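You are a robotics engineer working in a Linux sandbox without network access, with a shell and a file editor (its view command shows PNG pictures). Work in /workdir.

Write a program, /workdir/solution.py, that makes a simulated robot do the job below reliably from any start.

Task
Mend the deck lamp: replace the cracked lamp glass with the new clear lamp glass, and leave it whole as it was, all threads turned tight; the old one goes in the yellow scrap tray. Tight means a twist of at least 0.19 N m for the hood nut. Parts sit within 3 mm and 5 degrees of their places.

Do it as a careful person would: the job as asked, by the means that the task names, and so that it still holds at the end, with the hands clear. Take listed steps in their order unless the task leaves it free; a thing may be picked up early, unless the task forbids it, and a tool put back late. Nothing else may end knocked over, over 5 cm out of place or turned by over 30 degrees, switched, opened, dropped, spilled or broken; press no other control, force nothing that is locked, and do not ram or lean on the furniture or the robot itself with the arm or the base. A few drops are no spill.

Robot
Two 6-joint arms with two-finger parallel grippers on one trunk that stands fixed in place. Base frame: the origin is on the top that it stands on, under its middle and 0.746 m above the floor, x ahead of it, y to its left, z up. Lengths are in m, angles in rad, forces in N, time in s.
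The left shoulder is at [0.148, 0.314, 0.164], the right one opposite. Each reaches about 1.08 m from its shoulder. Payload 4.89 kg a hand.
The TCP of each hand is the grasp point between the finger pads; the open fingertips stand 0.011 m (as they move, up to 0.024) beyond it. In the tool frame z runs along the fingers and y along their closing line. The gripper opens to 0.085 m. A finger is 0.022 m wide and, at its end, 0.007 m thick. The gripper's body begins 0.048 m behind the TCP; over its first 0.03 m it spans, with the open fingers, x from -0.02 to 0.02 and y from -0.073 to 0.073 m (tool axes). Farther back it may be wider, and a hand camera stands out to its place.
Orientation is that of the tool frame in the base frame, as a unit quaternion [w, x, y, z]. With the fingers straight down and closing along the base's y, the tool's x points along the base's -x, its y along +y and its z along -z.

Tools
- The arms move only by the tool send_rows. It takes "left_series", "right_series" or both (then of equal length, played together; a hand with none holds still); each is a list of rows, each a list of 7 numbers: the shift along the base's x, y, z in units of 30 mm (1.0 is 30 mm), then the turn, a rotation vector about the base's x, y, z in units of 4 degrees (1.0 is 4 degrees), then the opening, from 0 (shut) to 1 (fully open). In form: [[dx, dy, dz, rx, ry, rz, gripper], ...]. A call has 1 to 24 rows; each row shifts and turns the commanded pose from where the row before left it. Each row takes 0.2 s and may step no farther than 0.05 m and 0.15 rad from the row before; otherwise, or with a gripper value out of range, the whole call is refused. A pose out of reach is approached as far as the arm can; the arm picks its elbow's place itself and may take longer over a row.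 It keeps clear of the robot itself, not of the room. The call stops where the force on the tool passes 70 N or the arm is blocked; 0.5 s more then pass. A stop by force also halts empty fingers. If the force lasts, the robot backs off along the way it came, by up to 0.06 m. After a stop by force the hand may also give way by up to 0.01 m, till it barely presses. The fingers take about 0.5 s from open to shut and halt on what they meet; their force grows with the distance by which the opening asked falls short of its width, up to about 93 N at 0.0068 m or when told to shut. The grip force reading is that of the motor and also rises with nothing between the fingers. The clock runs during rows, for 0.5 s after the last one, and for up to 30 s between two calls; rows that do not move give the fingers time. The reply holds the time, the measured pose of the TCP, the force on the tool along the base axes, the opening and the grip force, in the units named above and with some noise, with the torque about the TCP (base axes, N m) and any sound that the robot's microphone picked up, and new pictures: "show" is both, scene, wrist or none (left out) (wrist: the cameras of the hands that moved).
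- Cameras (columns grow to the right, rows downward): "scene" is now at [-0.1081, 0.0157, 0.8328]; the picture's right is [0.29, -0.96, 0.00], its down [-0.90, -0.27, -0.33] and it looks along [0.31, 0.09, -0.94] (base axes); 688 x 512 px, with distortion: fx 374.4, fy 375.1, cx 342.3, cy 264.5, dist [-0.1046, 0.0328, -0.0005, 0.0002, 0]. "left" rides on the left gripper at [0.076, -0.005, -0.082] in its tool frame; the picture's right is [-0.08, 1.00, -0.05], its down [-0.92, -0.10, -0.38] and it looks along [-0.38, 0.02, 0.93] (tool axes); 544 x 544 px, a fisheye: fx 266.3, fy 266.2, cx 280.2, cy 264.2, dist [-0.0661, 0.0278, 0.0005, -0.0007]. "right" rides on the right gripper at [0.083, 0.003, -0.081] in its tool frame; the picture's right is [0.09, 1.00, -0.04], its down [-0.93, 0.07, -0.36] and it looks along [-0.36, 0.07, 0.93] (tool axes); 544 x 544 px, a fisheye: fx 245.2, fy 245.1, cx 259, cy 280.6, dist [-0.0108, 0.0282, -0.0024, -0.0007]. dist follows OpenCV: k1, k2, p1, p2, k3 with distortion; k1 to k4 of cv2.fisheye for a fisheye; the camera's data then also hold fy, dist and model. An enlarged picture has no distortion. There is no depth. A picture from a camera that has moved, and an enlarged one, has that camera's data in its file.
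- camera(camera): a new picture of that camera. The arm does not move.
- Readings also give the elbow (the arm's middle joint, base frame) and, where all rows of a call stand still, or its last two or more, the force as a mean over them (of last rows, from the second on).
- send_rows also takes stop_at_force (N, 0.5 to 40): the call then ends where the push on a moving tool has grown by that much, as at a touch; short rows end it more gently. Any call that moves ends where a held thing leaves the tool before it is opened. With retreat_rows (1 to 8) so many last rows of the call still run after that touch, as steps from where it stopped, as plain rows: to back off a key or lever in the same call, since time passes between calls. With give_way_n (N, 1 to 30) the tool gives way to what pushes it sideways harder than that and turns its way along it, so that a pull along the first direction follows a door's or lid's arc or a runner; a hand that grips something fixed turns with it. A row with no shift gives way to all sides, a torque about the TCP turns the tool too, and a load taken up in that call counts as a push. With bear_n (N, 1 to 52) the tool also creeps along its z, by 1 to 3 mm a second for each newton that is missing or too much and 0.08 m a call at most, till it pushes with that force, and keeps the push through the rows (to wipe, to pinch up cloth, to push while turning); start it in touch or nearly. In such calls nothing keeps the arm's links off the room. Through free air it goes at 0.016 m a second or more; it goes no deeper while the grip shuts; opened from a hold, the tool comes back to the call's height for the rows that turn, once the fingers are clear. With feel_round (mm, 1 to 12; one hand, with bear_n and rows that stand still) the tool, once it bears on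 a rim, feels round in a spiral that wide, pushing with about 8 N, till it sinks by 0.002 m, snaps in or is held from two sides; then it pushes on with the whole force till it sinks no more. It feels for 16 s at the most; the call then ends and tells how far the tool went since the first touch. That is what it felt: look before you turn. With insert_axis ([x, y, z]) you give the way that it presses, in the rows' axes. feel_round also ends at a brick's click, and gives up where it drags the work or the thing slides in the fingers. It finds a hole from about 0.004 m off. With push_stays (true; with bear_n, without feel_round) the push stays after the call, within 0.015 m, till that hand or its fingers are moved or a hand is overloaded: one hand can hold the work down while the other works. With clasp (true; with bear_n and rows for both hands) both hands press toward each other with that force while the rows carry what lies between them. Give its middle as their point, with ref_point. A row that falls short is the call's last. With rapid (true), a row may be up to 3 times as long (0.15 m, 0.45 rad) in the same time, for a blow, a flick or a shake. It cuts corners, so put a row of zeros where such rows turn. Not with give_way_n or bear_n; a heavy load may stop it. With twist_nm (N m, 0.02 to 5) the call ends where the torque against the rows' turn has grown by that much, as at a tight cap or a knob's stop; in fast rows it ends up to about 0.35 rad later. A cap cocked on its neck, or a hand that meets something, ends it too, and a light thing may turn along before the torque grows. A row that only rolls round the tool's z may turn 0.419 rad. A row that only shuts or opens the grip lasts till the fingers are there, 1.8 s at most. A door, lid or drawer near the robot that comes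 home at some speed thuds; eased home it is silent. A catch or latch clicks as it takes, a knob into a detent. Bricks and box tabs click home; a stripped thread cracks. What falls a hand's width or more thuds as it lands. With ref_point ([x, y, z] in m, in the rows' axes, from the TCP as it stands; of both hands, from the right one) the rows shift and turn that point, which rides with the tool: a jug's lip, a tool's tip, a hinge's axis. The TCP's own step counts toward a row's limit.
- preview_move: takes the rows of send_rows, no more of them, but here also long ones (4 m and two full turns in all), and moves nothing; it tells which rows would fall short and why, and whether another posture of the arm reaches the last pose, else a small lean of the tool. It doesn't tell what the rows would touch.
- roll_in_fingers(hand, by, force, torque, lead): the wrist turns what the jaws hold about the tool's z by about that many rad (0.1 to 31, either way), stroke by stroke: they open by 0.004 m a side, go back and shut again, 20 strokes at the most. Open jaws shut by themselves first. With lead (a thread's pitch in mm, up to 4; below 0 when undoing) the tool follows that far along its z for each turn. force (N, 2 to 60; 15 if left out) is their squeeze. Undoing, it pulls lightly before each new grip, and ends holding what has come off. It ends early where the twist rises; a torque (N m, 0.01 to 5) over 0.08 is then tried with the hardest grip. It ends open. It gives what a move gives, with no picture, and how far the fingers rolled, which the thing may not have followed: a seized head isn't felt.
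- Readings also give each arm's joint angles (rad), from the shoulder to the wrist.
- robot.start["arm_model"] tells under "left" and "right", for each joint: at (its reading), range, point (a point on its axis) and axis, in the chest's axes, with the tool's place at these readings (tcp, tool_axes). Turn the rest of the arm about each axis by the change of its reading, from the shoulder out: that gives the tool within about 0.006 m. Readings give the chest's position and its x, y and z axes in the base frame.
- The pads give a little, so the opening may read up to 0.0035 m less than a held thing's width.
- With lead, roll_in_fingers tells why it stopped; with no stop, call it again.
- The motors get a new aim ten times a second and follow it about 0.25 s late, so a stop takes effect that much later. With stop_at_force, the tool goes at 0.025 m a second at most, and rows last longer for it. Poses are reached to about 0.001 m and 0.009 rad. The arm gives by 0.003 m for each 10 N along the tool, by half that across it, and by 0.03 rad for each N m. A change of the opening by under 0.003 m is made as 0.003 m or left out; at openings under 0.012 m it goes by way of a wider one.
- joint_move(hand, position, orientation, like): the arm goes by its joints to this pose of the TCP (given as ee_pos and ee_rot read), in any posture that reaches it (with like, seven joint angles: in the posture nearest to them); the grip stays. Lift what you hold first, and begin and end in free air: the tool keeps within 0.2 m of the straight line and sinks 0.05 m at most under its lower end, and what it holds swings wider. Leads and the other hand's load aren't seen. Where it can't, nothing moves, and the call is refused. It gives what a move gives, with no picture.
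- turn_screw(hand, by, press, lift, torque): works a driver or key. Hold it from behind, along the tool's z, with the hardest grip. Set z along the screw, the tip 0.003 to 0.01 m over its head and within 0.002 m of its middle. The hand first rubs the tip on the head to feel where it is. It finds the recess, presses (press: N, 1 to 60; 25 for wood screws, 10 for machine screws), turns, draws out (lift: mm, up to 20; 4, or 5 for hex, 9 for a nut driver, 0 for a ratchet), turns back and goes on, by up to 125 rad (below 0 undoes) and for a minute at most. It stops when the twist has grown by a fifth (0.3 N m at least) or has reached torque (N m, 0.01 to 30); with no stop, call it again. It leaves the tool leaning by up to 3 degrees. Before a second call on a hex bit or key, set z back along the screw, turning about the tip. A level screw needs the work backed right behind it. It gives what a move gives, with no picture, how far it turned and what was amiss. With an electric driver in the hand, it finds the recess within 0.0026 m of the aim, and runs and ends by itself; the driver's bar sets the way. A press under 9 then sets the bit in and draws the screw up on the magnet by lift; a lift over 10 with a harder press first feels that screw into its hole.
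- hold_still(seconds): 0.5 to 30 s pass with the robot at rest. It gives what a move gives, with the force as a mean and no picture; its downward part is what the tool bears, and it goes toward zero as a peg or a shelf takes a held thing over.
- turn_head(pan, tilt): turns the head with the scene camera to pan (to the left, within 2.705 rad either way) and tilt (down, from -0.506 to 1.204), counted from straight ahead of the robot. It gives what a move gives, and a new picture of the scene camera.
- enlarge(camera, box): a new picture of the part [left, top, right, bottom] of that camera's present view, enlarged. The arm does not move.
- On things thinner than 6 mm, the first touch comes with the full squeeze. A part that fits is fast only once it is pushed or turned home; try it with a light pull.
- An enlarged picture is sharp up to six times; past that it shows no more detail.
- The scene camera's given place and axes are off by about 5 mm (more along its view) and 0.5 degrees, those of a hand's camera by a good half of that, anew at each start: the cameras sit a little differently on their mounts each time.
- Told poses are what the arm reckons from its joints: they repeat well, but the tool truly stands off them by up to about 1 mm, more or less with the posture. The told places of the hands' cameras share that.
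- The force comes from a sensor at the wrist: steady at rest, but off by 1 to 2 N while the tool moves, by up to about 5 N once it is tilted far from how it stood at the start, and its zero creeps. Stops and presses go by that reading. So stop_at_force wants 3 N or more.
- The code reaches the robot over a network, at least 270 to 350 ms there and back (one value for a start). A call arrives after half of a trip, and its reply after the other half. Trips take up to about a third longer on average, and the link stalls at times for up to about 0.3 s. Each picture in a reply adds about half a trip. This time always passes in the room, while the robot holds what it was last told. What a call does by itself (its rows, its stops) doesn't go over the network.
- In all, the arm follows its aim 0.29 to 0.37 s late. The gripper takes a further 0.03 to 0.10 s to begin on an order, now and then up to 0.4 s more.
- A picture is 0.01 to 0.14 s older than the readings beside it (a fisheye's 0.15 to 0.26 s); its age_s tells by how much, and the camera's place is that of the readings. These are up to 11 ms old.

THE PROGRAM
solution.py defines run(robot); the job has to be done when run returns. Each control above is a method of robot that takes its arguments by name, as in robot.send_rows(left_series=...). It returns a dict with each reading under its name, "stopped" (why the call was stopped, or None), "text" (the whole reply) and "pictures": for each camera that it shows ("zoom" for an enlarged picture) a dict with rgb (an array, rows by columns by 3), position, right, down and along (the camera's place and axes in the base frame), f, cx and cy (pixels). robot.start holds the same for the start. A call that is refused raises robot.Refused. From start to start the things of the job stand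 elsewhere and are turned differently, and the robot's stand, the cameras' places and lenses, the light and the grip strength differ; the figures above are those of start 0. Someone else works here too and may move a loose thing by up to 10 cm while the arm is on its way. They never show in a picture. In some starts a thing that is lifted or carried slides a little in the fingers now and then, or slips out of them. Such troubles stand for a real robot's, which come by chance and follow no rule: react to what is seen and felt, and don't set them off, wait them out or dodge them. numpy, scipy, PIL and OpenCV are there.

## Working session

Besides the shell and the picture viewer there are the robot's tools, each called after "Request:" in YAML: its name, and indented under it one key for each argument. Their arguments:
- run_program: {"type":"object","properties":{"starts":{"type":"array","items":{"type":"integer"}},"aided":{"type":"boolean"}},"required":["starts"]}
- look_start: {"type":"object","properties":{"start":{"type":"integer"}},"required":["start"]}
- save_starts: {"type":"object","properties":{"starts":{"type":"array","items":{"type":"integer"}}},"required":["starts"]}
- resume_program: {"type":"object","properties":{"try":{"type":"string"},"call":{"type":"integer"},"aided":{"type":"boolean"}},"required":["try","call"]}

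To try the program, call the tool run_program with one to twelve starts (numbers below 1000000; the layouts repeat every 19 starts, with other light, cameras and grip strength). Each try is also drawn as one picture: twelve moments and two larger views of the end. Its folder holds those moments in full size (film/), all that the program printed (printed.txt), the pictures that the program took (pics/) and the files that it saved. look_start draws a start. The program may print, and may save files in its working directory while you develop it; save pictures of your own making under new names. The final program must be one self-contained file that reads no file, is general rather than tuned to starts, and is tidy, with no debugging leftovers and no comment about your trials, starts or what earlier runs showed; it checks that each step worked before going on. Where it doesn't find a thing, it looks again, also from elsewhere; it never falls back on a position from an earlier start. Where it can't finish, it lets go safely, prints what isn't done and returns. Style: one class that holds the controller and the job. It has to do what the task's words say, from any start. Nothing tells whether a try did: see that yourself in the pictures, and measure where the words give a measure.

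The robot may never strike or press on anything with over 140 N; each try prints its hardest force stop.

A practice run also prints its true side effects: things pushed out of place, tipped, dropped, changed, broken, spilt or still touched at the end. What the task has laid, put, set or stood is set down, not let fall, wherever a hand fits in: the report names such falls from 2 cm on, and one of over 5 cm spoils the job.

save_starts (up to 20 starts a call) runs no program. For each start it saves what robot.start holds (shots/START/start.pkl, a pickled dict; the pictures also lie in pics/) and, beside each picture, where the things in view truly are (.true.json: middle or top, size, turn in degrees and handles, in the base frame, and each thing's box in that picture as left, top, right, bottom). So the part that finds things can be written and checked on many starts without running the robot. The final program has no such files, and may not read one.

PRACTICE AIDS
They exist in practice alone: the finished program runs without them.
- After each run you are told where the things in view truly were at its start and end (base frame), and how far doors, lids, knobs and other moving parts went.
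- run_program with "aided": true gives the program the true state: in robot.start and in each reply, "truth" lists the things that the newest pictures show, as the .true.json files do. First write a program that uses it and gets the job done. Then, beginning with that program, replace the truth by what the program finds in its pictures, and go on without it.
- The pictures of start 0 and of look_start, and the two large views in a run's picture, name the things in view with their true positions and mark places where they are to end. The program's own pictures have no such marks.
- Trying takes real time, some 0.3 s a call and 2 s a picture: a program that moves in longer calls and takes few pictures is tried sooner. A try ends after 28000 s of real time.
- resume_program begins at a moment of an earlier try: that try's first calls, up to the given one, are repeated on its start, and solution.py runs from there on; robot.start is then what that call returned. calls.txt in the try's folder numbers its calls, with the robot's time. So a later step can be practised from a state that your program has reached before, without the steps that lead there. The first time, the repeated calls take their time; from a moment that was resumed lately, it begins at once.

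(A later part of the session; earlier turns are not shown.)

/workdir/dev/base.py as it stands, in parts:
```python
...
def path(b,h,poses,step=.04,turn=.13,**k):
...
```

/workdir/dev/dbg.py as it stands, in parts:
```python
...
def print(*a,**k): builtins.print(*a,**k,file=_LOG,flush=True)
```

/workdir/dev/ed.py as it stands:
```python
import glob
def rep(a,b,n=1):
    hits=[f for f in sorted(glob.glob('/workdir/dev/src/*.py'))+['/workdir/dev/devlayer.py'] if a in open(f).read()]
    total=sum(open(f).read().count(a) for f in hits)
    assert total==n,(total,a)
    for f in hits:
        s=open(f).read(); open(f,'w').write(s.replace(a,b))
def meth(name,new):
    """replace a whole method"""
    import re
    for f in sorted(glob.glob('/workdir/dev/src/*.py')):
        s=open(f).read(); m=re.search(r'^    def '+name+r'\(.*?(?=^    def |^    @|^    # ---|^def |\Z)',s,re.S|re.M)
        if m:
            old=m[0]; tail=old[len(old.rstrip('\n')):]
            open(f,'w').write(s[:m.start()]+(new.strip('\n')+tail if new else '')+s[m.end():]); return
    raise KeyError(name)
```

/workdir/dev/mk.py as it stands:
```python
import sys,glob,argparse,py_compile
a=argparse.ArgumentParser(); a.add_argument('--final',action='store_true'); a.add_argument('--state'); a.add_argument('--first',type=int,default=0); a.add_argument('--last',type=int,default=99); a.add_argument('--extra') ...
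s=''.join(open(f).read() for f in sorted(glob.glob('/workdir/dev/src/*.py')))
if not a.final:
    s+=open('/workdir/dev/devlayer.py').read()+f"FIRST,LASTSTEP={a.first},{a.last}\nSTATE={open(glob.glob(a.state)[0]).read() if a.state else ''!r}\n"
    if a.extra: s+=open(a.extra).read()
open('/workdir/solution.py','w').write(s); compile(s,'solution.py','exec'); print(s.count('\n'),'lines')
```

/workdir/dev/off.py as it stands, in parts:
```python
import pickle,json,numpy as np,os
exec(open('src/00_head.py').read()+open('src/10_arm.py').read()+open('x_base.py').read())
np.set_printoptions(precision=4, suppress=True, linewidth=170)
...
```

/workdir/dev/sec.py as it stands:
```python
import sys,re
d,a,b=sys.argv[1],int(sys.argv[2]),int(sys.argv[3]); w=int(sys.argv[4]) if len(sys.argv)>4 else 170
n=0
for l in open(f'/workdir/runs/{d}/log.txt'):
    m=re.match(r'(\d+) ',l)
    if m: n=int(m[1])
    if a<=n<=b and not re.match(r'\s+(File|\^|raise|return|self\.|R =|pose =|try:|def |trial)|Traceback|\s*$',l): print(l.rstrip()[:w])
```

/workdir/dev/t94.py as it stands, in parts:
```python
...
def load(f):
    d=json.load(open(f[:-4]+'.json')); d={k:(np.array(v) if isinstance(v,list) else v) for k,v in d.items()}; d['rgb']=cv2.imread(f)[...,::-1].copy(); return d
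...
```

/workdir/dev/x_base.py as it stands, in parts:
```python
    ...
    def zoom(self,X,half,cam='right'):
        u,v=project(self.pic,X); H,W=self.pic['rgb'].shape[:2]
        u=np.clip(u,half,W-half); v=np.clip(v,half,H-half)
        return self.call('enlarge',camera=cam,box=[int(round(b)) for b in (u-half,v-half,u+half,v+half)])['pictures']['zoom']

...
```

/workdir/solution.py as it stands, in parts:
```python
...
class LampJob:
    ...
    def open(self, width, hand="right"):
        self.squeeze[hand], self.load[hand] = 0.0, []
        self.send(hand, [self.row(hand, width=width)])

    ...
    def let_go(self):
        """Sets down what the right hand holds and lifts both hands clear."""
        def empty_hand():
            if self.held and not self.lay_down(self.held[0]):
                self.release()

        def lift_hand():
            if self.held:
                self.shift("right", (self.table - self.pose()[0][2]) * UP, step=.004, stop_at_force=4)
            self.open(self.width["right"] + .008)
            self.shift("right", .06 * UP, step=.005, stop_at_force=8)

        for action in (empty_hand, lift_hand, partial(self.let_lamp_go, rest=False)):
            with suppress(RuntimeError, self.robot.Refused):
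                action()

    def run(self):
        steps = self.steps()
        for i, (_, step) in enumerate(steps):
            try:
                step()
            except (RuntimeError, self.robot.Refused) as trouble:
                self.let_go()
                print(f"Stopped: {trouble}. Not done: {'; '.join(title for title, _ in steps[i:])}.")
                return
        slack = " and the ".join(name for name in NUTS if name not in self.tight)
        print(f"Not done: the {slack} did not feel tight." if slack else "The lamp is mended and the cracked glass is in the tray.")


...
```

```bash
cd /workdir/dev && cp -r src src_064; python3 sec.py 064_start118 229 250 170 | cut -c1-170; echo; python3 sec.py 064_start177 259 273 170; python3 sec.py 064_start177 311 326 170
```

```text
229 [524] lift r p[146.7 147.8 125.6] y89.0 [ -0.1 -14.8] F[-1.1 -0.4 -0.2] T0.01 w58.8 g18
230 [526] lift.shift r p[146.6 147.5 140.4] y89.0 [ -0.  -14.9] F[-1.1 -0.4 -1.7] T0.02 w58.8 g18
      L [-2.8  3.3 28.9]
231 [527] lift.shift r p[146.7 147.4 185.0] y89.0 [ -0.1 -14.8] F[-0.6  0.3 -0.8] T0.0 w58.8 g18
232 [532] lay_down.carry.travel r p[144.8 -142.4 134.2] y89.8 [  0.3 -14.9] F[-1.1 -0.5 -1.2] T0.02 w58.8 g18
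233   FIND GLASS r ok 0.80 [145.2 -144.0 142.6] a[-90.2 -0.1 -0.0] s0.999 d[1.2 0.2 0.4] err[0.2 -0.0 -0.4] y-90 t0
  TRAY True ((144.0, -114.0), (196.0, 176.0), 90.0)
235 [535] lay_down.lower.line.shift r p[143.7 -142.4 134.2] y89.8 [  0.3 -14.9] F[-1.1 -0.6 -1. ] T0.03 w58.8 g18
236 [539] lay_down.lower.line.shift r p[143.6 -141.5 85.4] y89.8 [  0.2 -14.9] F[-0.7 -1.   0.1] T0.02 w58.8 g18 stopped in row 10 (right hand): the force on the tool cha
237 [540] lay_down.shift r p[143.4 -141.9 135.3] y89.7 [  0.5 -15.2] F[-0.8 -0.4 -1.7] T0.02 w58.8 g18
238 [545] lay_down.rest.travel r p[359.8 -286.8 542.6] y-0.0 [-0.3 -0.2] F[-1.7 -0.2  0.2] T0.01 w58.8 g18
  TRAY True ((144.0, -146.0), (148.0, 184.0), 90.0)
240 [551] lay_down.carry.travel r p[143.0 -143.0 134.3] y90.1 [  0.9 -15.3] F[-1.  -0.2 -1.7] T0.04 w58.8 g17
      L [-2.6  3.3 28.9]
241   FIND GLASS r ok 0.83 [143.7 -143.7 137.6] a[-89.7 0.5 -0.7] s0.999 d[0.4 0.8 -5.1] err[-0.3 0.3 -1.4] y-90 t1
  TRAY True ((144.0, -118.0), (188.0, 176.0), 90.0)
243 [553] lay_down.lower.line.shift r p[143.1 -143.1 134.4] y90.1 [  0.8 -14.8] F[-0.6 -0.2 -1.5] T0.01 w58.8 g18
244 [556] lay_down.lower.line.shift r p[143.2 -143.4 91.1] y90.1 [  0.4 -14.9] F[-1.  -0.6 -0.5] T0.02 w58.8 g17
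245 [559] lay_down.lower.shift r p[143.1 -142.9 85.3] y90.1 [  0.3 -14.9] F[-0.3 -0.4 -0.2] T0.0 w58.8 g17 stopped in row 7 (right hand): the force on the tool changed by
246 [560] lay_down.release.open r p[143.1 -143.0 85.3] y90.1 [  0.3 -14.9] F[-0.6 -0.3 -0.9] T0.02 w70.4 g0
247 [562] lay_down.release.line.shift r p[143.0 -143.4 130.4] y90.3 [  0.4 -14.7] F[-1.3 -0.8 -0.9] T0.03 w70.4 g0
=== 8 see the cracked glass in the tray
248 [566] check_scrap.rest.travel r p[360.1 -286.8 541.6] y-0.2 [ 0.3 -0. ] F[-0.9 -0.7 -0.4] T-0.01 w70.4 g0
249 [568] check_scrap.let_lamp_go.shift l p[75.9 160.3 83.5] y4.4  F[-1.6  2.6 -1.3] T-0.34 w0.0 g21
250 [574] check_scrap.let_lamp_go.rest.travel l p[-155.3 81.0 309.1] y-54.0  F[-0.4  3.1 -1.2] T-0.24 w0.0 g21

259 [579] put_on.put_on.carry.travel r p[134.2 137.1 184.3] y90.0 [-0.3  0.6] F[ 0.3  0.2 -0.4] T0.01 w59.5 g25
260   FIND GLASS r ok 0.78 [134.1 136.6 193.5] a[-90.0 -0.0 0.6] s1.004 d[0.0 -0.4 0.4] err[0.1 -0.4 0.5] y-119 t0
261   FIND OPEN_LAMP r ok 0.66 [134.8 137.2 -3.9] a[0.1 0.0 0.0] s1.004 d[0.2 -0.1 0.0] err[-0.2 0.2 0.7] y-90 t0
262 [582] put_on.lower.line.shift r p[134.2 137.2 184.2] y90.0 [-0.2  0.1] F[ 0.8  0.3 -0.2] T0.01 w59.5 g25
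263 [585] put_on.lower.line.shift r p[135.1 137.2 137.2] y90.0 [-0.3  0.2] F[ 0.4  0.4 -0.7] T0.0 w58.8 g22
264 [588] put_on.put_on.lower.shift r p[135.1 137.9 125.9] y90.0 [-0.2  0.1] F[0.1 0.5 1.1] T0.01 w58.8 g22 stopped in row 11 (right hand): the force on the tool changed 
265 [591] put_on.put_on.shift r p[134.7 136.9 183.7] y90.0 [-0.3  0.2] F[ 0.4  0.7 -0.9] T-0.03 w58.8 g22
266 [592] put_on.put_on.carry.travel r p[134.6 137.0 184.5] y90.0 [-0.3  0.2] F[ 0.7  0.4 -0.9] T-0.02 w58.8 g22
267   FIND GLASS r ok 0.75 [134.7 138.0 191.1] a[-90.0 -0.3 -0.1] s1.004 d[0.2 1.4 -2.5] err[0.7 0.0 0.1] y-116 t1
268   FIND OPEN_LAMP r ok 0.64 [134.8 137.2 -3.9] a[0.1 0.0 0.0] s1.004 d[-0.0 -0.0 0.0] err[-0.2 0.2 0.7] y-90 t0
269 [595] put_on.lower.line.shift r p[134.8 135.9 184.9] y90.0 [-0.3  0.2] F[ 0.3  0.4 -1.1] T-0.01 w58.8 g23
270 [598] put_on.lower.line.shift r p[134.4 135.9 140.1] y90.0 [-0.3  0.2] F[ 0.3  0.7 -0.3] T0.0 w58.8 g23
271 [601] put_on.put_on.lower.shift r p[134.6 135.9 126.0] y90.0 [-0.2  0.1] F[0.3 0.2 0.8] T0.0 w58.8 g22 stopped in row 13 (right hand): the force on the tool changed b
272 [603] put_on.put_on.release.open r p[134.6 136.0 126.0] y90.0 [-0.2  0.1] F[0.4 0.4 0.4] T0.0 w70.5 g0
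273 [605] put_on.release.line.shift r p[134.6 135.7 174.5] y90.0 [-0.2  0.2] F[ 0.2  0.  -0.2] T-0.04 w70.5 g0
311 [681] put_on.put_on.carry.travel r p[134.8 73.3 219.6] y90.2 [-0.2 -0.2] F[ 0.8  0.  -0.6] T-0.01 w27.6 g30
312   FIND NUT r ok 0.79 [134.1 74.3 206.8] a[-89.8 0.4 0.2] s1.004 d[-0.8 0.5 0.1] err[0.1 0.3 -0.2] y52 t0
313   FIND HOODED_LAMP r NONE 0.40 [134.6 137.3 -3.9] a[0.3 0.0 0.0] s1.004 d[0.2 0.0 0.0] err[-0.4 0.3 0.7] y-90 t0
314   FIND POST r ok 0.74 [134.8 74.3 153.7] a[0.3 0.0 0.0] s1.004 d[-0.1 -0.2 0.0]
315 [685] put_on.lower.line.shift r p[135.5 72.7 219.2] y90.2 [-0.6 -0.2] F[ 0.7  0.3 -0.5] T-0.01 w27.6 g29
316 [687] put_on.lower.line.shift r p[135.6 72.9 183.2] y90.2 [-0.6 -0.2] F[0.5 0.5 0.3] T0.01 w27.6 g30
317 [689] put_on.put_on.lower.shift r p[135.3 73.6 180.0] y90.2 [-0.7 -0.2] F[ 0.6  0.1 -0.7] T-0.01 w27.6 g30 stopped in row 6 (right hand): the force on the tool change
318 [692] put_on.put_on.shift r p[135.0 73.1 218.7] y90.2 [-0.7 -0.2] F[ 1.   0.3 -0.8] T-0.02 w27.6 g30
319 [693] put_on.put_on.carry.travel r p[136.0 73.2 219.0] y90.2 [-0.7 -0.7] F[ 0.6 -0.1 -0.4] T-0.03 w27.6 g30
320   FIND NUT r ok 0.79 [135.8 73.7 206.5] a[-89.8 -0.1 -0.3] s1.004 d[0.6 -0.4 0.4] err[-0.2 0.7 0.5] y52 t1
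321   FIND HOODED_LAMP r NONE 0.39 [134.6 137.5 -3.9] a[0.2 0.0 0.0] s1.004 d[-0.0 0.3 0.0] err[-0.4 0.5 0.7] y-90 t0
322   FIND POST r ok 0.74 [134.7 74.7 153.7] a[0.2 0.0 0.0] s1.004 d[-0.1 -0.1 0.0]
323 [696] put_on.lower.line.shift r p[135.3 74.2 218.8] y90.2 [-0.7 -0.7] F[0.7 0.  0. ] T-0.03 w27.6 g30
324 [698] put_on.lower.line.shift r p[135.0 73.9 182.6] y90.2 [-0.7 -0.7] F[1.  0.2 0. ] T0.0 w27.6 g30
325 [701] put_on.put_on.lower.shift r p[135.0 74.1 175.1] y90.2 [-0.6 -0.7] F[0.6 0.6 0.8] T0.01 w27.6 g30 stopped in row 7 (right hand): the force on the tool changed by
326 [702] put_on.put_on.release.open r p[135.0 74.1 175.1] y90.2 [-0.6 -0.7] F[0.6 0.3 0.8] T0.0 w38.0 g0
```

```bash
cd /workdir/dev && python3 mk.py --final && cd .. && (python3 -m pyflakes solution.py || true) 2>&1 | head; awk '{ if (length($0)>m) m=length($0) } END {print "longest line", m}' solution.py; grep -n "print\|open(\"\|truth\|imwrite\|#" solution.py | cut -c1-170; python3 - <<'EOF'
import ast,re
s=open('/workdir/solution.py').read(); t=ast.parse(s)
names=[n.name for n in ast.walk(t) if isinstance(n,ast.FunctionDef)]+[x.id for n in t.body if isinstance(n,ast.Assign) for tt in n.targets for x in ast.walk(tt) if isinstance(x,ast.Name)]
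print('unused:',[n for n in set(names) if len(re.findall(r'\b'+n+r'\b',s))<2])
print('classes:',[n.name for n in ast.walk(t) if isinstance(n,ast.ClassDef)], 'triple blank:',len(re.findall(r'\n\n\n\n',s)))
EOF
grep -n -B3 -A2 "# -----" solution.py | head -70
```

```text
1491 lines
python3.13: No module named pyflakes
longest line 140
13:TWIST, TIGHT = .4, .25     # N m on a nut: what is aimed at, and the least that counts (0.19 is asked for)
14:HOLD_FORCE = 28.0          # N with which the left hand presses the lamp on the table
15:LEANS = {"cracked glass": [.26], "clear glass": [0, -.13]}    # rad: they keep the wrist off the nearer shoulder
22:KNUCKLES, GUARD = slice(45, 47), .011    # the robot keeps the left arm this much farther from these balls of the right hand
193:# Outlines and measures of the things in mm, at size 1. Nuts, posts and glasses count from their top,
194:# the hood from the top of its arms, the lamp and the leaflet from the table.
218:# seat: height on the lamp; foot: height on the table; width and depth: where the fingertips take it;
219:# free: the lift that frees it from the lamp; pillars (y, radius, top) and balls (y, z, radius): its bulk;
220:# fallen: for a part on its side, its height, its radius and top, and where along it the fingertips take it.
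246:        self.posts = None           # the tips of the lamp's right and left post
247:        self.tray = None            # the tray's outline
248:        self.bare = None            # the cells of GRID that show the table
250:        self.tight = set()          # the nuts that were felt to be tight
251:        self.loose = {}             # poses of the parts that are not on the lamp
252:        self.held = None            # the part in the right hand: name, place and axes in the tool frame
253:        self.unloaded = None        # the left hand's force reading from before it pressed on the lamp
255:    # ---------------------------------------------------------------- what is where
315:    # ---------------------------------------------------------------- arm geometry
444:    # ---------------------------------------------------------------- motion
551:    # ---------------------------------------------------------------- seeing
707:    # ---------------------------------------------------------------- calibration
764:    # ---------------------------------------------------------------- the left hand
822:    # ---------------------------------------------------------------- taking and putting
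1125:    # ---------------------------------------------------------------- the nuts
1268:    # ---------------------------------------------------------------- the job
1484:                print(f"Stopped: {trouble}. Not done: {'; '.join(title for title, _ in steps[i:])}.")
1487:        print(f"Not done: the {slack} did not feel tight." if slack else "The lamp is mended and the cracked glass is in the tray.")
unused: ['__init__']
classes: ['LampJob'] triple blank: 0
252-        self.held = None            # the part in the right hand: name, place and axes in the tool frame
253-        self.unloaded = None        # the left hand's force reading from before it pressed on the lamp
254-
255:    # ---------------------------------------------------------------- what is where
256-
257-    def measure(self, name, key):
--
312-        return np.minimum((cdist(points[:, :2], pillars[:, :2]) - pillars[:, 2]).min(1),
313-                          (points @ self.leaflet[:, :3].T - self.leaflet[:, 3]).max(1))
314-
315:    # ---------------------------------------------------------------- arm geometry
316-
317-    @staticmethod
--
441-                    return nodes[chain]
442-        return None
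443-
444:    # ---------------------------------------------------------------- motion
445-
446-    def call(self, name, **arguments):
--
548-        return abs(self.now["right_gripper_width"] - self.width["right"]) < .006 and self.now["right_grasp_force"] > 5
549-
550-
551:    # ---------------------------------------------------------------- seeing
552-
553-    def corrected(self, picture, camera):
--
704-        self.send("right", [self.row()])
705-        return self.holding()
706-
707:    # ---------------------------------------------------------------- calibration
708-
709-    def view_nuts(self):
--
761-            self.posts, self.table = self.posts + error, self.table + error[2]
762-        return bool(touched)
763-
764:    # ---------------------------------------------------------------- the left hand
765-
766-    def holds(self):
--
819-            if rest:
820-                self.rest("left")
821-
822:    # ---------------------------------------------------------------- taking and putting
823-
824-    def grip_point(self, name, pose, R=down(0)):
--
1122-                return
1123-        raise RuntimeError(f"the {name} could not be moved")
1124-
1125:    # ---------------------------------------------------------------- the nuts
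1126-
1127-    def turning_room(self, name, yaws):
--
1265-                break
1266-        return most >= TIGHT
1267-
1268:    # ---------------------------------------------------------------- the job
1269-
1270-    @staticmethod
```

```bash
cd /workdir/dev && python3 - <<'EOF'
from ed import *
s=open('src/10_arm.py').read().rstrip('\n')+'\n'; open('src/10_arm.py','w').write(s)
rep('''            except (RuntimeError, self.robot.Refused) as trouble:
''','''            except Exception as trouble:    # whatever went wrong, the hands have to let go
''')
rep('''            with suppress(RuntimeError, self.robot.Refused):
                action()''','''            with suppress(Exception):
                action()''')
EOF
python3 mk.py --final; md5sum ../solution.py; cp ../solution.py final_a.py
```

```text
1490 lines
24b5db7b52a7db3390b2f044ecfa2552  ../solution.py
```

Request:
run_program:
  starts: [500,501,502,504,505,506,507,508,509,510,511,512]

```text
start 500: the program ran to its end; ended at 1227 s after 523 calls; force stops 0; side effects: none; picture: runs/065_start500/film.png
truly, at the start (base frame, m): clear lamp glass middle [0.172, 0.339, 0.04], turned -89.0 degrees; lamp hood middle [0.134, 0.138, 0.158], turned -89.0 degrees; hood nut middle [0.133, 0.201, 0.147], turned -89.0 degrees; hood nut middle [0.135, 0.076, 0.147], turned -89.0 degrees; cracked lamp glass middle [0.134, 0.138, 0.089], turned -89.0 degrees; yellow scrap tray top [0.138, -0.152, 0.0], turned -89.0 degrees; leaflet middle [0.433, 0.142, 0.13], turned -89.0 degrees
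truly, at the end (base frame, m): clear lamp glass middle [0.136, 0.137, 0.089], turned -119.0 degrees; lamp hood middle [0.135, 0.136, 0.158], turned -90.0 degrees; hood nut middle [0.136, 0.198, 0.147], turned 103.0 degrees; hood nut middle [0.135, 0.073, 0.147], turned -149.0 degrees; cracked lamp glass middle [0.14, -0.152, 0.044], turned -89.0 degrees; yellow scrap tray top [0.138, -0.152, 0.0], turned -89.0 degrees
The lamp is mended and the cracked glass is in the tray.

start 501: the program ran to its end; ended at 1091 s after 493 calls; force stops 0; side effects: none; picture: runs/065_start501/film.png
truly, at the start (base frame, m): clear lamp glass middle [0.075, 0.229, 0.033], turned -85.0 degrees; lamp hood middle [0.138, 0.04, 0.135], turned -94.0 degrees; hood nut middle [0.142, 0.094, 0.125], turned -94.0 degrees; hood nut middle [0.134, -0.014, 0.125], turned -94.0 degrees; cracked lamp glass middle [0.138, 0.04, 0.076], turned -94.0 degrees; yellow scrap tray top [0.057, -0.234, -0.001], turned -96.0 degrees
truly, at the end (base frame, m): clear lamp glass middle [0.14, 0.039, 0.076], turned -90.0 degrees; lamp hood middle [0.14, 0.04, 0.135], turned -94.0 degrees; hood nut middle [0.143, 0.093, 0.125], turned -170.0 degrees; hood nut middle [0.136, -0.014, 0.125], turned -66.0 degrees; cracked lamp glass middle [0.02, -0.208, 0.036], turned -119.0 degrees
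The lamp is mended and the cracked glass is in the tray.

start 502: the program ran to its end; ended at 1277 s after 574 calls; force stops 0; side effects: none; picture: runs/065_start502/film.png
truly, at the start (base frame, m): clear lamp glass middle [0.116, 0.224, 0.038], turned -111.0 degrees; lamp hood middle [0.139, 0.039, 0.15], turned -95.0 degrees; hood nut middle [0.144, 0.099, 0.14], turned -95.0 degrees; hood nut middle [0.134, -0.02, 0.14], turned -95.0 degrees; cracked lamp glass middle [0.139, 0.039, 0.085], turned -95.0 degrees; yellow scrap tray top [0.08, -0.248, 0.001], turned -65.0 degrees; leaflet middle [0.468, 0.081, 0.12], turned -86.0 degrees
truly, at the end (base frame, m): clear lamp glass middle [0.141, 0.036, 0.085], turned -147.0 degrees; lamp hood middle [0.142, 0.036, 0.15], turned -96.0 degrees; hood nut middle [0.148, 0.095, 0.14], turned 76.0 degrees; hood nut middle [0.135, -0.024, 0.14], turned 103.0 degrees; cracked lamp glass middle [0.108, -0.212, 0.042], turned -100.0 degrees; yellow scrap tray top [0.08, -0.248, 0.001], turned -65.0 degrees
The lamp is mended and the cracked glass is in the tray.

start 504: the program ran to its end; ended at 1087 s after 502 calls; force stops 0; side effects: none; picture: runs/065_start504/film.png
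truly, at the start (base frame, m): clear lamp glass middle [0.237, 0.158, 0.037], turned -116.0 degrees; lamp hood middle [0.151, 0.033, 0.14], turned -96.0 degrees; hood nut middle [0.156, 0.087, 0.13], turned -96.0 degrees; hood nut middle [0.145, -0.022, 0.13], turned -96.0 degrees; cracked lamp glass middle [0.151, 0.033, 0.08], turned -96.0 degrees; yellow scrap tray top [0.109, -0.202, 0.003], turned -128.0 degrees; leaflet middle [0.437, 0.025, 0.129], turned -107.0 degrees
truly, at the end (base frame, m): clear lamp glass middle [0.151, 0.031, 0.08], turned -123.0 degrees; lamp hood middle [0.151, 0.03, 0.14], turned -97.0 degrees; hood nut middle [0.158, 0.085, 0.13], turned 7.0 degrees; hood nut middle [0.145, -0.023, 0.13], turned 9.0 degrees; cracked lamp glass middle [0.097, -0.184, 0.041], turned -98.0 degrees; yellow scrap tray top [0.109, -0.202, 0.003], turned -128.0 degrees
The lamp is mended and the cracked glass is in the tray.

start 505: the program ran to its end; ended at 1223 s after 541 calls; force stops 0; side effects: none; picture: runs/065_start505/film.png
truly, at the start (base frame, m): clear lamp glass middle [0.199, 0.217, 0.032], turned -83.0 degrees; lamp hood middle [0.15, 0.027, 0.144], turned -93.0 degrees; hood nut middle [0.153, 0.087, 0.134], turned -93.0 degrees; hood nut middle [0.147, -0.033, 0.134], turned -93.0 degrees; cracked lamp glass middle [0.15, 0.027, 0.079], turned -93.0 degrees; yellow scrap tray top [0.115, -0.228, -0.006], turned -118.0 degrees; leaflet middle [0.386, 0.059, 0.125], turned -87.0 degrees
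truly, at the end (base frame, m): clear lamp glass middle [0.151, 0.026, 0.079], turned -86.0 degrees; lamp hood middle [0.151, 0.026, 0.144], turned -93.0 degrees; hood nut middle [0.155, 0.085, 0.134], turned -105.0 degrees; hood nut middle [0.149, -0.034, 0.134], turned 148.0 degrees; cracked lamp glass middle [0.093, -0.204, 0.035], turned -90.0 degrees; yellow scrap tray top [0.115, -0.228, -0.006], turned -118.0 degrees
The lamp is mended and the cracked glass is in the tray.

start 506: the program ran to its end; ended at 1319 s after 606 calls; force stops 0; side effects: none; picture: runs/065_start506/film.png
truly, at the start (base frame, m): clear lamp glass middle [0.107, 0.297, 0.033], turned -59.0 degrees; lamp hood middle [0.136, 0.151, 0.136], turned -89.0 degrees; hood nut middle [0.135, 0.205, 0.127], turned -89.0 degrees; hood nut middle [0.138, 0.096, 0.127], turned -89.0 degrees; cracked lamp glass middle [0.136, 0.151, 0.076], turned -89.0 degrees; yellow scrap tray top [0.089, -0.147, -0.001], turned -83.0 degrees; leaflet middle [0.47, 0.209, 0.118], turned -107.0 degrees
truly, at the end (base frame, m): clear lamp glass middle [0.142, 0.147, 0.076], turned -103.0 degrees; lamp hood middle [0.141, 0.147, 0.136], turned -88.0 degrees; hood nut middle [0.14, 0.202, 0.127], turned 81.0 degrees; hood nut middle [0.143, 0.092, 0.127], turned 67.0 degrees; cracked lamp glass middle [0.084, -0.143, 0.037], turned -59.0 degrees; yellow scrap tray top [0.089, -0.147, -0.001], turned -83.0 degrees
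The lamp is mended and the cracked glass is in the tray.

start 507: the program ran to its end; ended at 1034 s after 459 calls; force stops 0; side effects: none; picture: runs/065_start507/film.png
truly, at the start (base frame, m): clear lamp glass middle [0.186, 0.341, 0.036], turned -92.0 degrees; lamp hood middle [0.14, 0.142, 0.152], turned -92.0 degrees; hood nut middle [0.142, 0.204, 0.141], turned -92.0 degrees; hood nut middle [0.138, 0.081, 0.141], turned -92.0 degrees; cracked lamp glass middle [0.14, 0.142, 0.085], turned -92.0 degrees; yellow scrap tray top [0.131, -0.147, -0.003], turned -92.0 degrees; leaflet middle [0.438, 0.133, 0.13], turned -92.0 degrees; deck lamp middle [0.14, 0.142, 0.07], turned -92.0 degrees
truly, at the end (base frame, m): clear lamp glass middle [0.143, 0.14, 0.085], turned -124.0 degrees; lamp hood middle [0.143, 0.14, 0.152], turned -91.0 degrees; hood nut middle [0.145, 0.202, 0.141], turned 156.0 degrees; hood nut middle [0.142, 0.078, 0.141], turned -113.0 degrees; cracked lamp glass middle [0.128, -0.144, 0.039], turned -90.0 degrees; yellow scrap tray top [0.131, -0.147, -0.003], turned -92.0 degrees
The lamp is mended and the cracked glass is in the tray.

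start 508: the program ran to its end; ended at 1320 s after 598 calls; force stops 0; side effects: none; picture: runs/065_start508/film.png
truly, at the start (base frame, m): clear lamp glass middle [0.082, 0.29, 0.029], turned -122.0 degrees; lamp hood middle [0.14, 0.143, 0.133], turned -90.0 degrees; hood nut middle [0.141, 0.198, 0.124], turned -90.0 degrees; hood nut middle [0.14, 0.087, 0.124], turned -90.0 degrees; cracked lamp glass middle [0.14, 0.143, 0.073], turned -90.0 degrees; yellow scrap tray top [0.166, -0.035, -0.005], turned -93.0 degrees; leaflet middle [0.425, 0.096, 0.114], turned -72.0 degrees; deck lamp middle [0.14, 0.143, 0.06], turned -90.0 degrees
truly, at the end (base frame, m): clear lamp glass middle [0.142, 0.142, 0.073], turned -123.0 degrees; lamp hood middle [0.142, 0.142, 0.133], turned -91.0 degrees; hood nut middle [0.143, 0.196, 0.124], turned 92.0 degrees; hood nut middle [0.141, 0.086, 0.124], turned -166.0 degrees; cracked lamp glass middle [0.164, -0.031, 0.033], turned -90.0 degrees; yellow scrap tray top [0.166, -0.035, -0.005], turned -93.0 degrees
The lamp is mended and the cracked glass is in the tray.

start 509: the program ran to its end; ended at 1596 s after 764 calls; force stops 0; side effects: none; picture: runs/065_start509/film.png
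truly, at the start (base frame, m): clear lamp glass middle [0.183, 0.341, 0.037], turned -100.0 degrees; lamp hood middle [0.108, 0.149, 0.144], turned -92.0 degrees; hood nut middle [0.11, 0.205, 0.134], turned -92.0 degrees; hood nut middle [0.107, 0.093, 0.134], turned -92.0 degrees; cracked lamp glass middle [0.108, 0.149, 0.082], turned -92.0 degrees; yellow scrap tray top [0.082, -0.152, 0.003], turned -79.0 degrees; leaflet middle [0.375, 0.19, 0.122], turned -100.0 degrees; deck lamp middle [0.108, 0.149, 0.069], turned -92.0 degrees
truly, at the end (base frame, m): clear lamp glass middle [0.11, 0.147, 0.082], turned -130.0 degrees; lamp hood middle [0.11, 0.147, 0.144], turned -90.0 degrees; hood nut middle [0.11, 0.203, 0.134], turned 102.0 degrees; hood nut middle [0.109, 0.091, 0.134], turned -116.0 degrees; cracked lamp glass middle [0.079, -0.152, 0.042], turned -59.0 degrees; yellow scrap tray top [0.082, -0.152, 0.003], turned -79.0 degrees
The lamp is mended and the cracked glass is in the tray.

start 510: the program ran to its end; ended at 1266 s after 573 calls; force stops 0; side effects: none; picture: runs/065_start510/film.png
truly, at the start (base frame, m): clear lamp glass middle [0.213, 0.354, 0.032], turned -76.0 degrees; lamp hood middle [0.091, 0.142, 0.141], turned -91.0 degrees; hood nut middle [0.092, 0.2, 0.131], turned -91.0 degrees; hood nut middle [0.091, 0.085, 0.131], turned -91.0 degrees; cracked lamp glass middle [0.091, 0.141, 0.078], turned -89.0 degrees; yellow scrap tray top [0.184, -0.104, -0.003], turned -82.0 degrees; leaflet middle [0.39, 0.279, 0.119], turned -99.0 degrees; scrap tray middle [0.184, -0.104, 0.009], turned -82.0 degrees; deck lamp middle [0.091, 0.142, 0.065], turned -91.0 degrees
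truly, at the end (base frame, m): clear lamp glass middle [0.092, 0.14, 0.078], turned -92.0 degrees; lamp hood middle [0.092, 0.139, 0.141], turned -91.0 degrees; hood nut middle [0.094, 0.198, 0.131], turned 101.0 degrees; hood nut middle [0.091, 0.083, 0.131], turned 30.0 degrees; cracked lamp glass middle [0.175, -0.105, 0.037], turned -57.0 degrees; yellow scrap tray top [0.184, -0.104, -0.003], turned -82.0 degrees
The lamp is mended and the cracked glass is in the tray.

start 511: the program ran to its end; ended at 1009 s after 451 calls; force stops 0; side effects: none; picture: runs/065_start511/film.png
truly, at the start (base frame, m): clear lamp glass middle [0.211, 0.318, 0.036], turned -94.0 degrees; lamp hood middle [0.156, 0.121, 0.154], turned -94.0 degrees; hood nut middle [0.161, 0.183, 0.143], turned -94.0 degrees; hood nut middle [0.152, 0.059, 0.143], turned -94.0 degrees; cracked lamp glass middle [0.156, 0.121, 0.086], turned -94.0 degrees; yellow scrap tray top [0.135, -0.168, -0.003], turned -94.0 degrees; leaflet middle [0.454, 0.099, 0.123], turned -94.0 degrees; deck lamp middle [0.156, 0.121, 0.071], turned -94.0 degrees
truly, at the end (base frame, m): clear lamp glass middle [0.16, 0.118, 0.086], turned -101.0 degrees; lamp hood middle [0.159, 0.118, 0.154], turned -97.0 degrees; hood nut middle [0.168, 0.179, 0.143], turned -111.0 degrees; hood nut middle [0.153, 0.055, 0.143], turned 117.0 degrees; cracked lamp glass middle [0.132, -0.164, 0.04], turned -90.0 degrees; yellow scrap tray top [0.135, -0.168, -0.003], turned -94.0 degrees
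The lamp is mended and the cracked glass is in the tray.

start 512: the program ran to its end; ended at 1106 s after 500 calls; force stops 0; side effects: none; picture: runs/065_start512/film.png
truly, at the start (base frame, m): clear lamp glass middle [0.196, 0.318, 0.038], turned -94.0 degrees; lamp hood middle [0.142, 0.121, 0.156], turned -94.0 degrees; hood nut middle [0.147, 0.183, 0.145], turned -94.0 degrees; hood nut middle [0.138, 0.059, 0.145], turned -94.0 degrees; cracked lamp glass middle [0.142, 0.121, 0.088], turned -94.0 degrees; yellow scrap tray top [0.121, -0.168, 0.0], turned -94.0 degrees; leaflet middle [0.44, 0.1, 0.122], turned -94.0 degrees; deck lamp middle [0.142, 0.121, 0.073], turned -94.0 degrees
truly, at the end (base frame, m): clear lamp glass middle [0.145, 0.118, 0.088], turned -99.0 degrees; lamp hood middle [0.145, 0.118, 0.156], turned -95.0 degrees; hood nut middle [0.15, 0.18, 0.145], turned -121.0 degrees; hood nut middle [0.139, 0.056, 0.145], turned 104.0 degrees; cracked lamp glass middle [0.124, -0.163, 0.042], turned -120.0 degrees; yellow scrap tray top [0.121, -0.168, 0.0], turned -94.0 degrees
The lamp is mended and the cracked glass is in the tray.
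```

```bash
cd /workdir/dev; ls ../runs/065_start509 ../runs/065_start509/film | tr '\n' ' '; python3 - <<'EOF'
import glob,json,cv2,numpy as np,re,os
ims=[]
for d in sorted(glob.glob('/workdir/runs/065_start*')):
    f=cv2.imread(d+'/film.png'); im=f[600:,50:590][90:370,110:430].copy(); cv2.putText(im,d[-3:],(5,20),0,.7,(255,0,255),2); ims.append(im)
    sc=[]
    for j in sorted(glob.glob(d+'/pics/*zoom.json')):
        if json.load(open(j))['position'][2]>.75: sc.append(int(os.path.basename(j).split('_')[0]))
    g=[]
    for n in sc:
        if g and n-g[-1][-1]<6: g[-1].append(n)
        else: g.append([n])
    calls=open(d+'/calls.txt').read()
    print(d[-3:],[(x[0],len(x)) for x in g],'rolls',calls.count('roll_in'))
cv2.imwrite('/tmp/a.png',np.vstack([np.hstack(ims[i:i+4]) for i in range(0,12,4)]))
EOF
```

```text
../runs/065_start509: calls.txt film film.png pics printed.txt solution.py  ../runs/065_start509/film: 00_0s.png 01_44s.png 02_91s.png 03_151s.png 04_243s.png 05_373s.png 06_610s.png 07_754s.png 08_890s.png 09_1098s.png 10_1354s.png 11_1596s.png 500 [(3, 3), (11, 3), (43, 5), (306, 1)] rolls 5
501 [(3, 4), (39, 3), (47, 2), (272, 1)] rolls 6
502 [(3, 4), (40, 5), (280, 3)] rolls 10
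504 [(3, 4), (39, 5), (286, 1)] rolls 9
505 [(3, 4), (39, 5), (297, 1), (469, 2)] rolls 6
506 [(3, 6), (42, 5), (292, 1)] rolls 9
507 [(3, 4), (39, 5), (266, 1)] rolls 5
508 [(3, 4), (40, 5), (302, 1)] rolls 10
509 [(3, 4), (40, 5), (469, 1), (519, 2)] rolls 7
510 [(3, 3), (12, 3), (44, 5), (331, 1)] rolls 6
511 [(3, 6), (42, 5), (259, 1)] rolls 5
512 [(3, 6), (41, 5), (266, 1)] rolls 10
```

View /tmp/a.png

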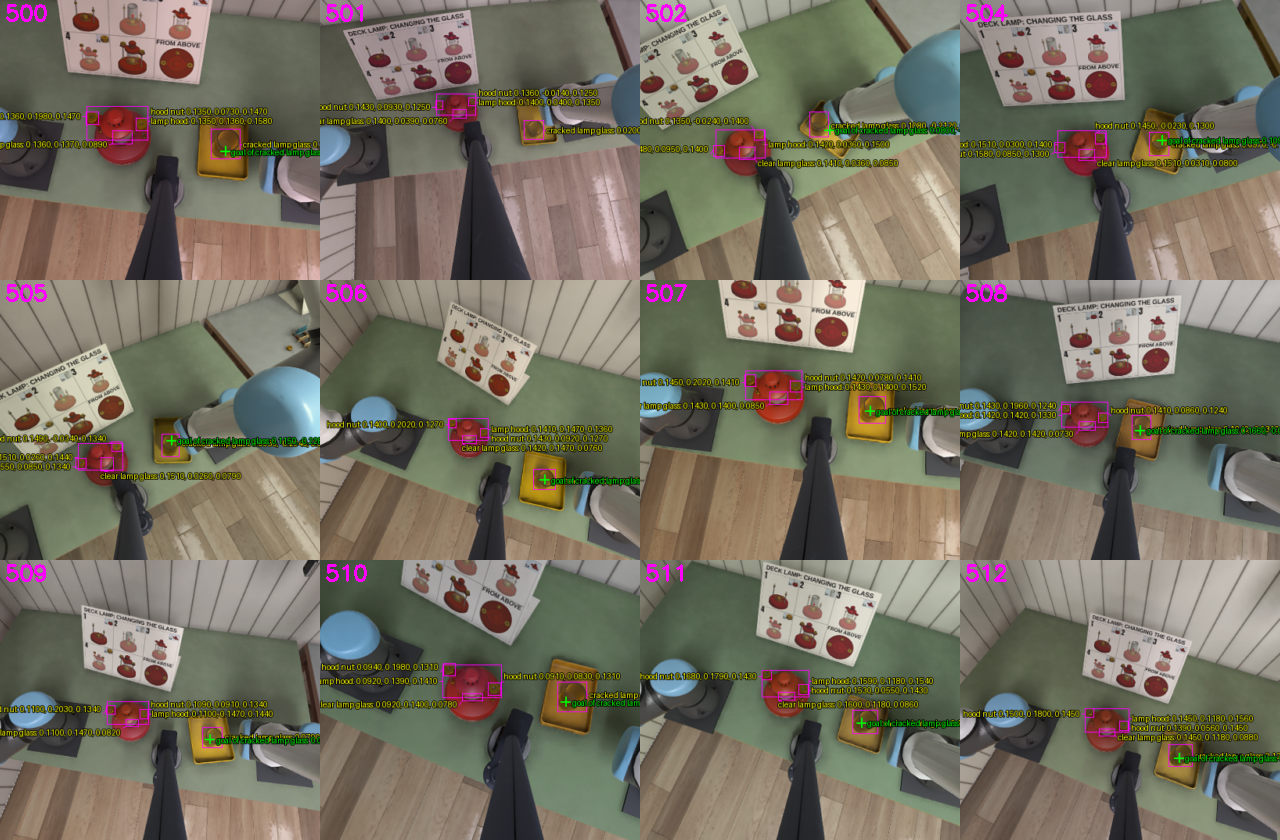

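```bash
cd /workdir/dev && python3 - <<'EOF'
import glob,json,cv2,numpy as np,os
def L(s):
    o=[]
    for j in sorted(glob.glob(f'/workdir/runs/065_start{s}/pics/*zoom.json')): o.append((int(os.path.basename(j).split('_')[0]),json.load(open(j))['position'],j[:-4]+'png'))
    return o
print(' '.join(f'{n}:{p[0]*100:.0f},{p[1]*100:.0f},{p[2]*1000:.0f}' for n,p,_ in L(509) if 44<n<470))
ims=[]
for s,c in ((505,469),(509,519)):
    o=L(s); i=[n for n,_,_ in o].index(c)
    for n,p,f in o[i-3:i+3]:
        im=cv2.resize(cv2.imread(f),(220,220)); cv2.putText(im,f'{s}:{n}',(5,20),0,.6,(255,0,255),2); ims.append(im)
cv2.imwrite('/tmp/a.png',np.vstack([np.hstack(ims[i:i+6]) for i in range(0,12,6)]))
EOF
```

```text
45:-9,1,843 46:-9,1,843 58:11,2,264 61:11,2,236 69:14,2,236 79:16,4,237 89:16,4,237 98:16,4,238 107:16,4,239 116:16,4,240 124:16,4,241 132:16,4,242 141:16,4,243 148:19,-6,133 157:7,14,264 161:7,14,235 167:7,14,264 170:7,14,235 179:9,13,235 185:7,14,264 188:7,14,235 211:9,13,236 216:7,14,264 219:7,14,236 228:9,13,236 233:7,14,264 236:7,14,235 258:9,13,236 264:7,14,264 267:7,14,237 289:9,13,238 294:7,14,264 297:7,14,237 319:9,13,239 324:7,14,264 327:7,14,238 349:8,13,240 354:7,14,264 360:15,14,240 369:17,15,241 379:7,14,264 383:7,14,242 400:10,13,242 415:10,13,243 424:25,-14,133 432:18,15,296 435:19,15,253 440:41,-15,162 449:9,11,259 452:8,10,216 457:8,-20,230 469:-9,1,843
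```

View /tmp/a.png

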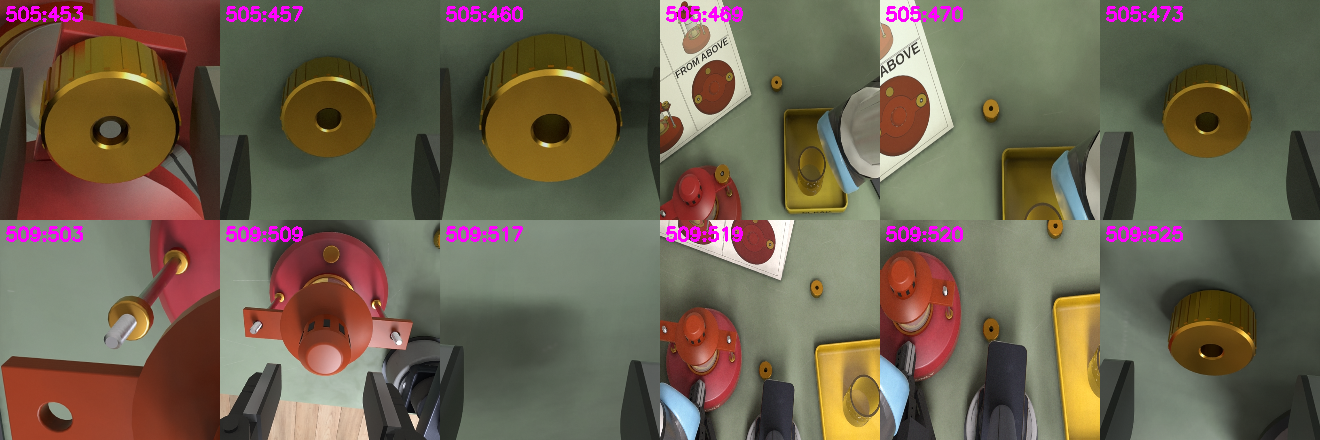

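```bash
cd /workdir/dev && python3 mk.py
```

```text
1580 lines
```

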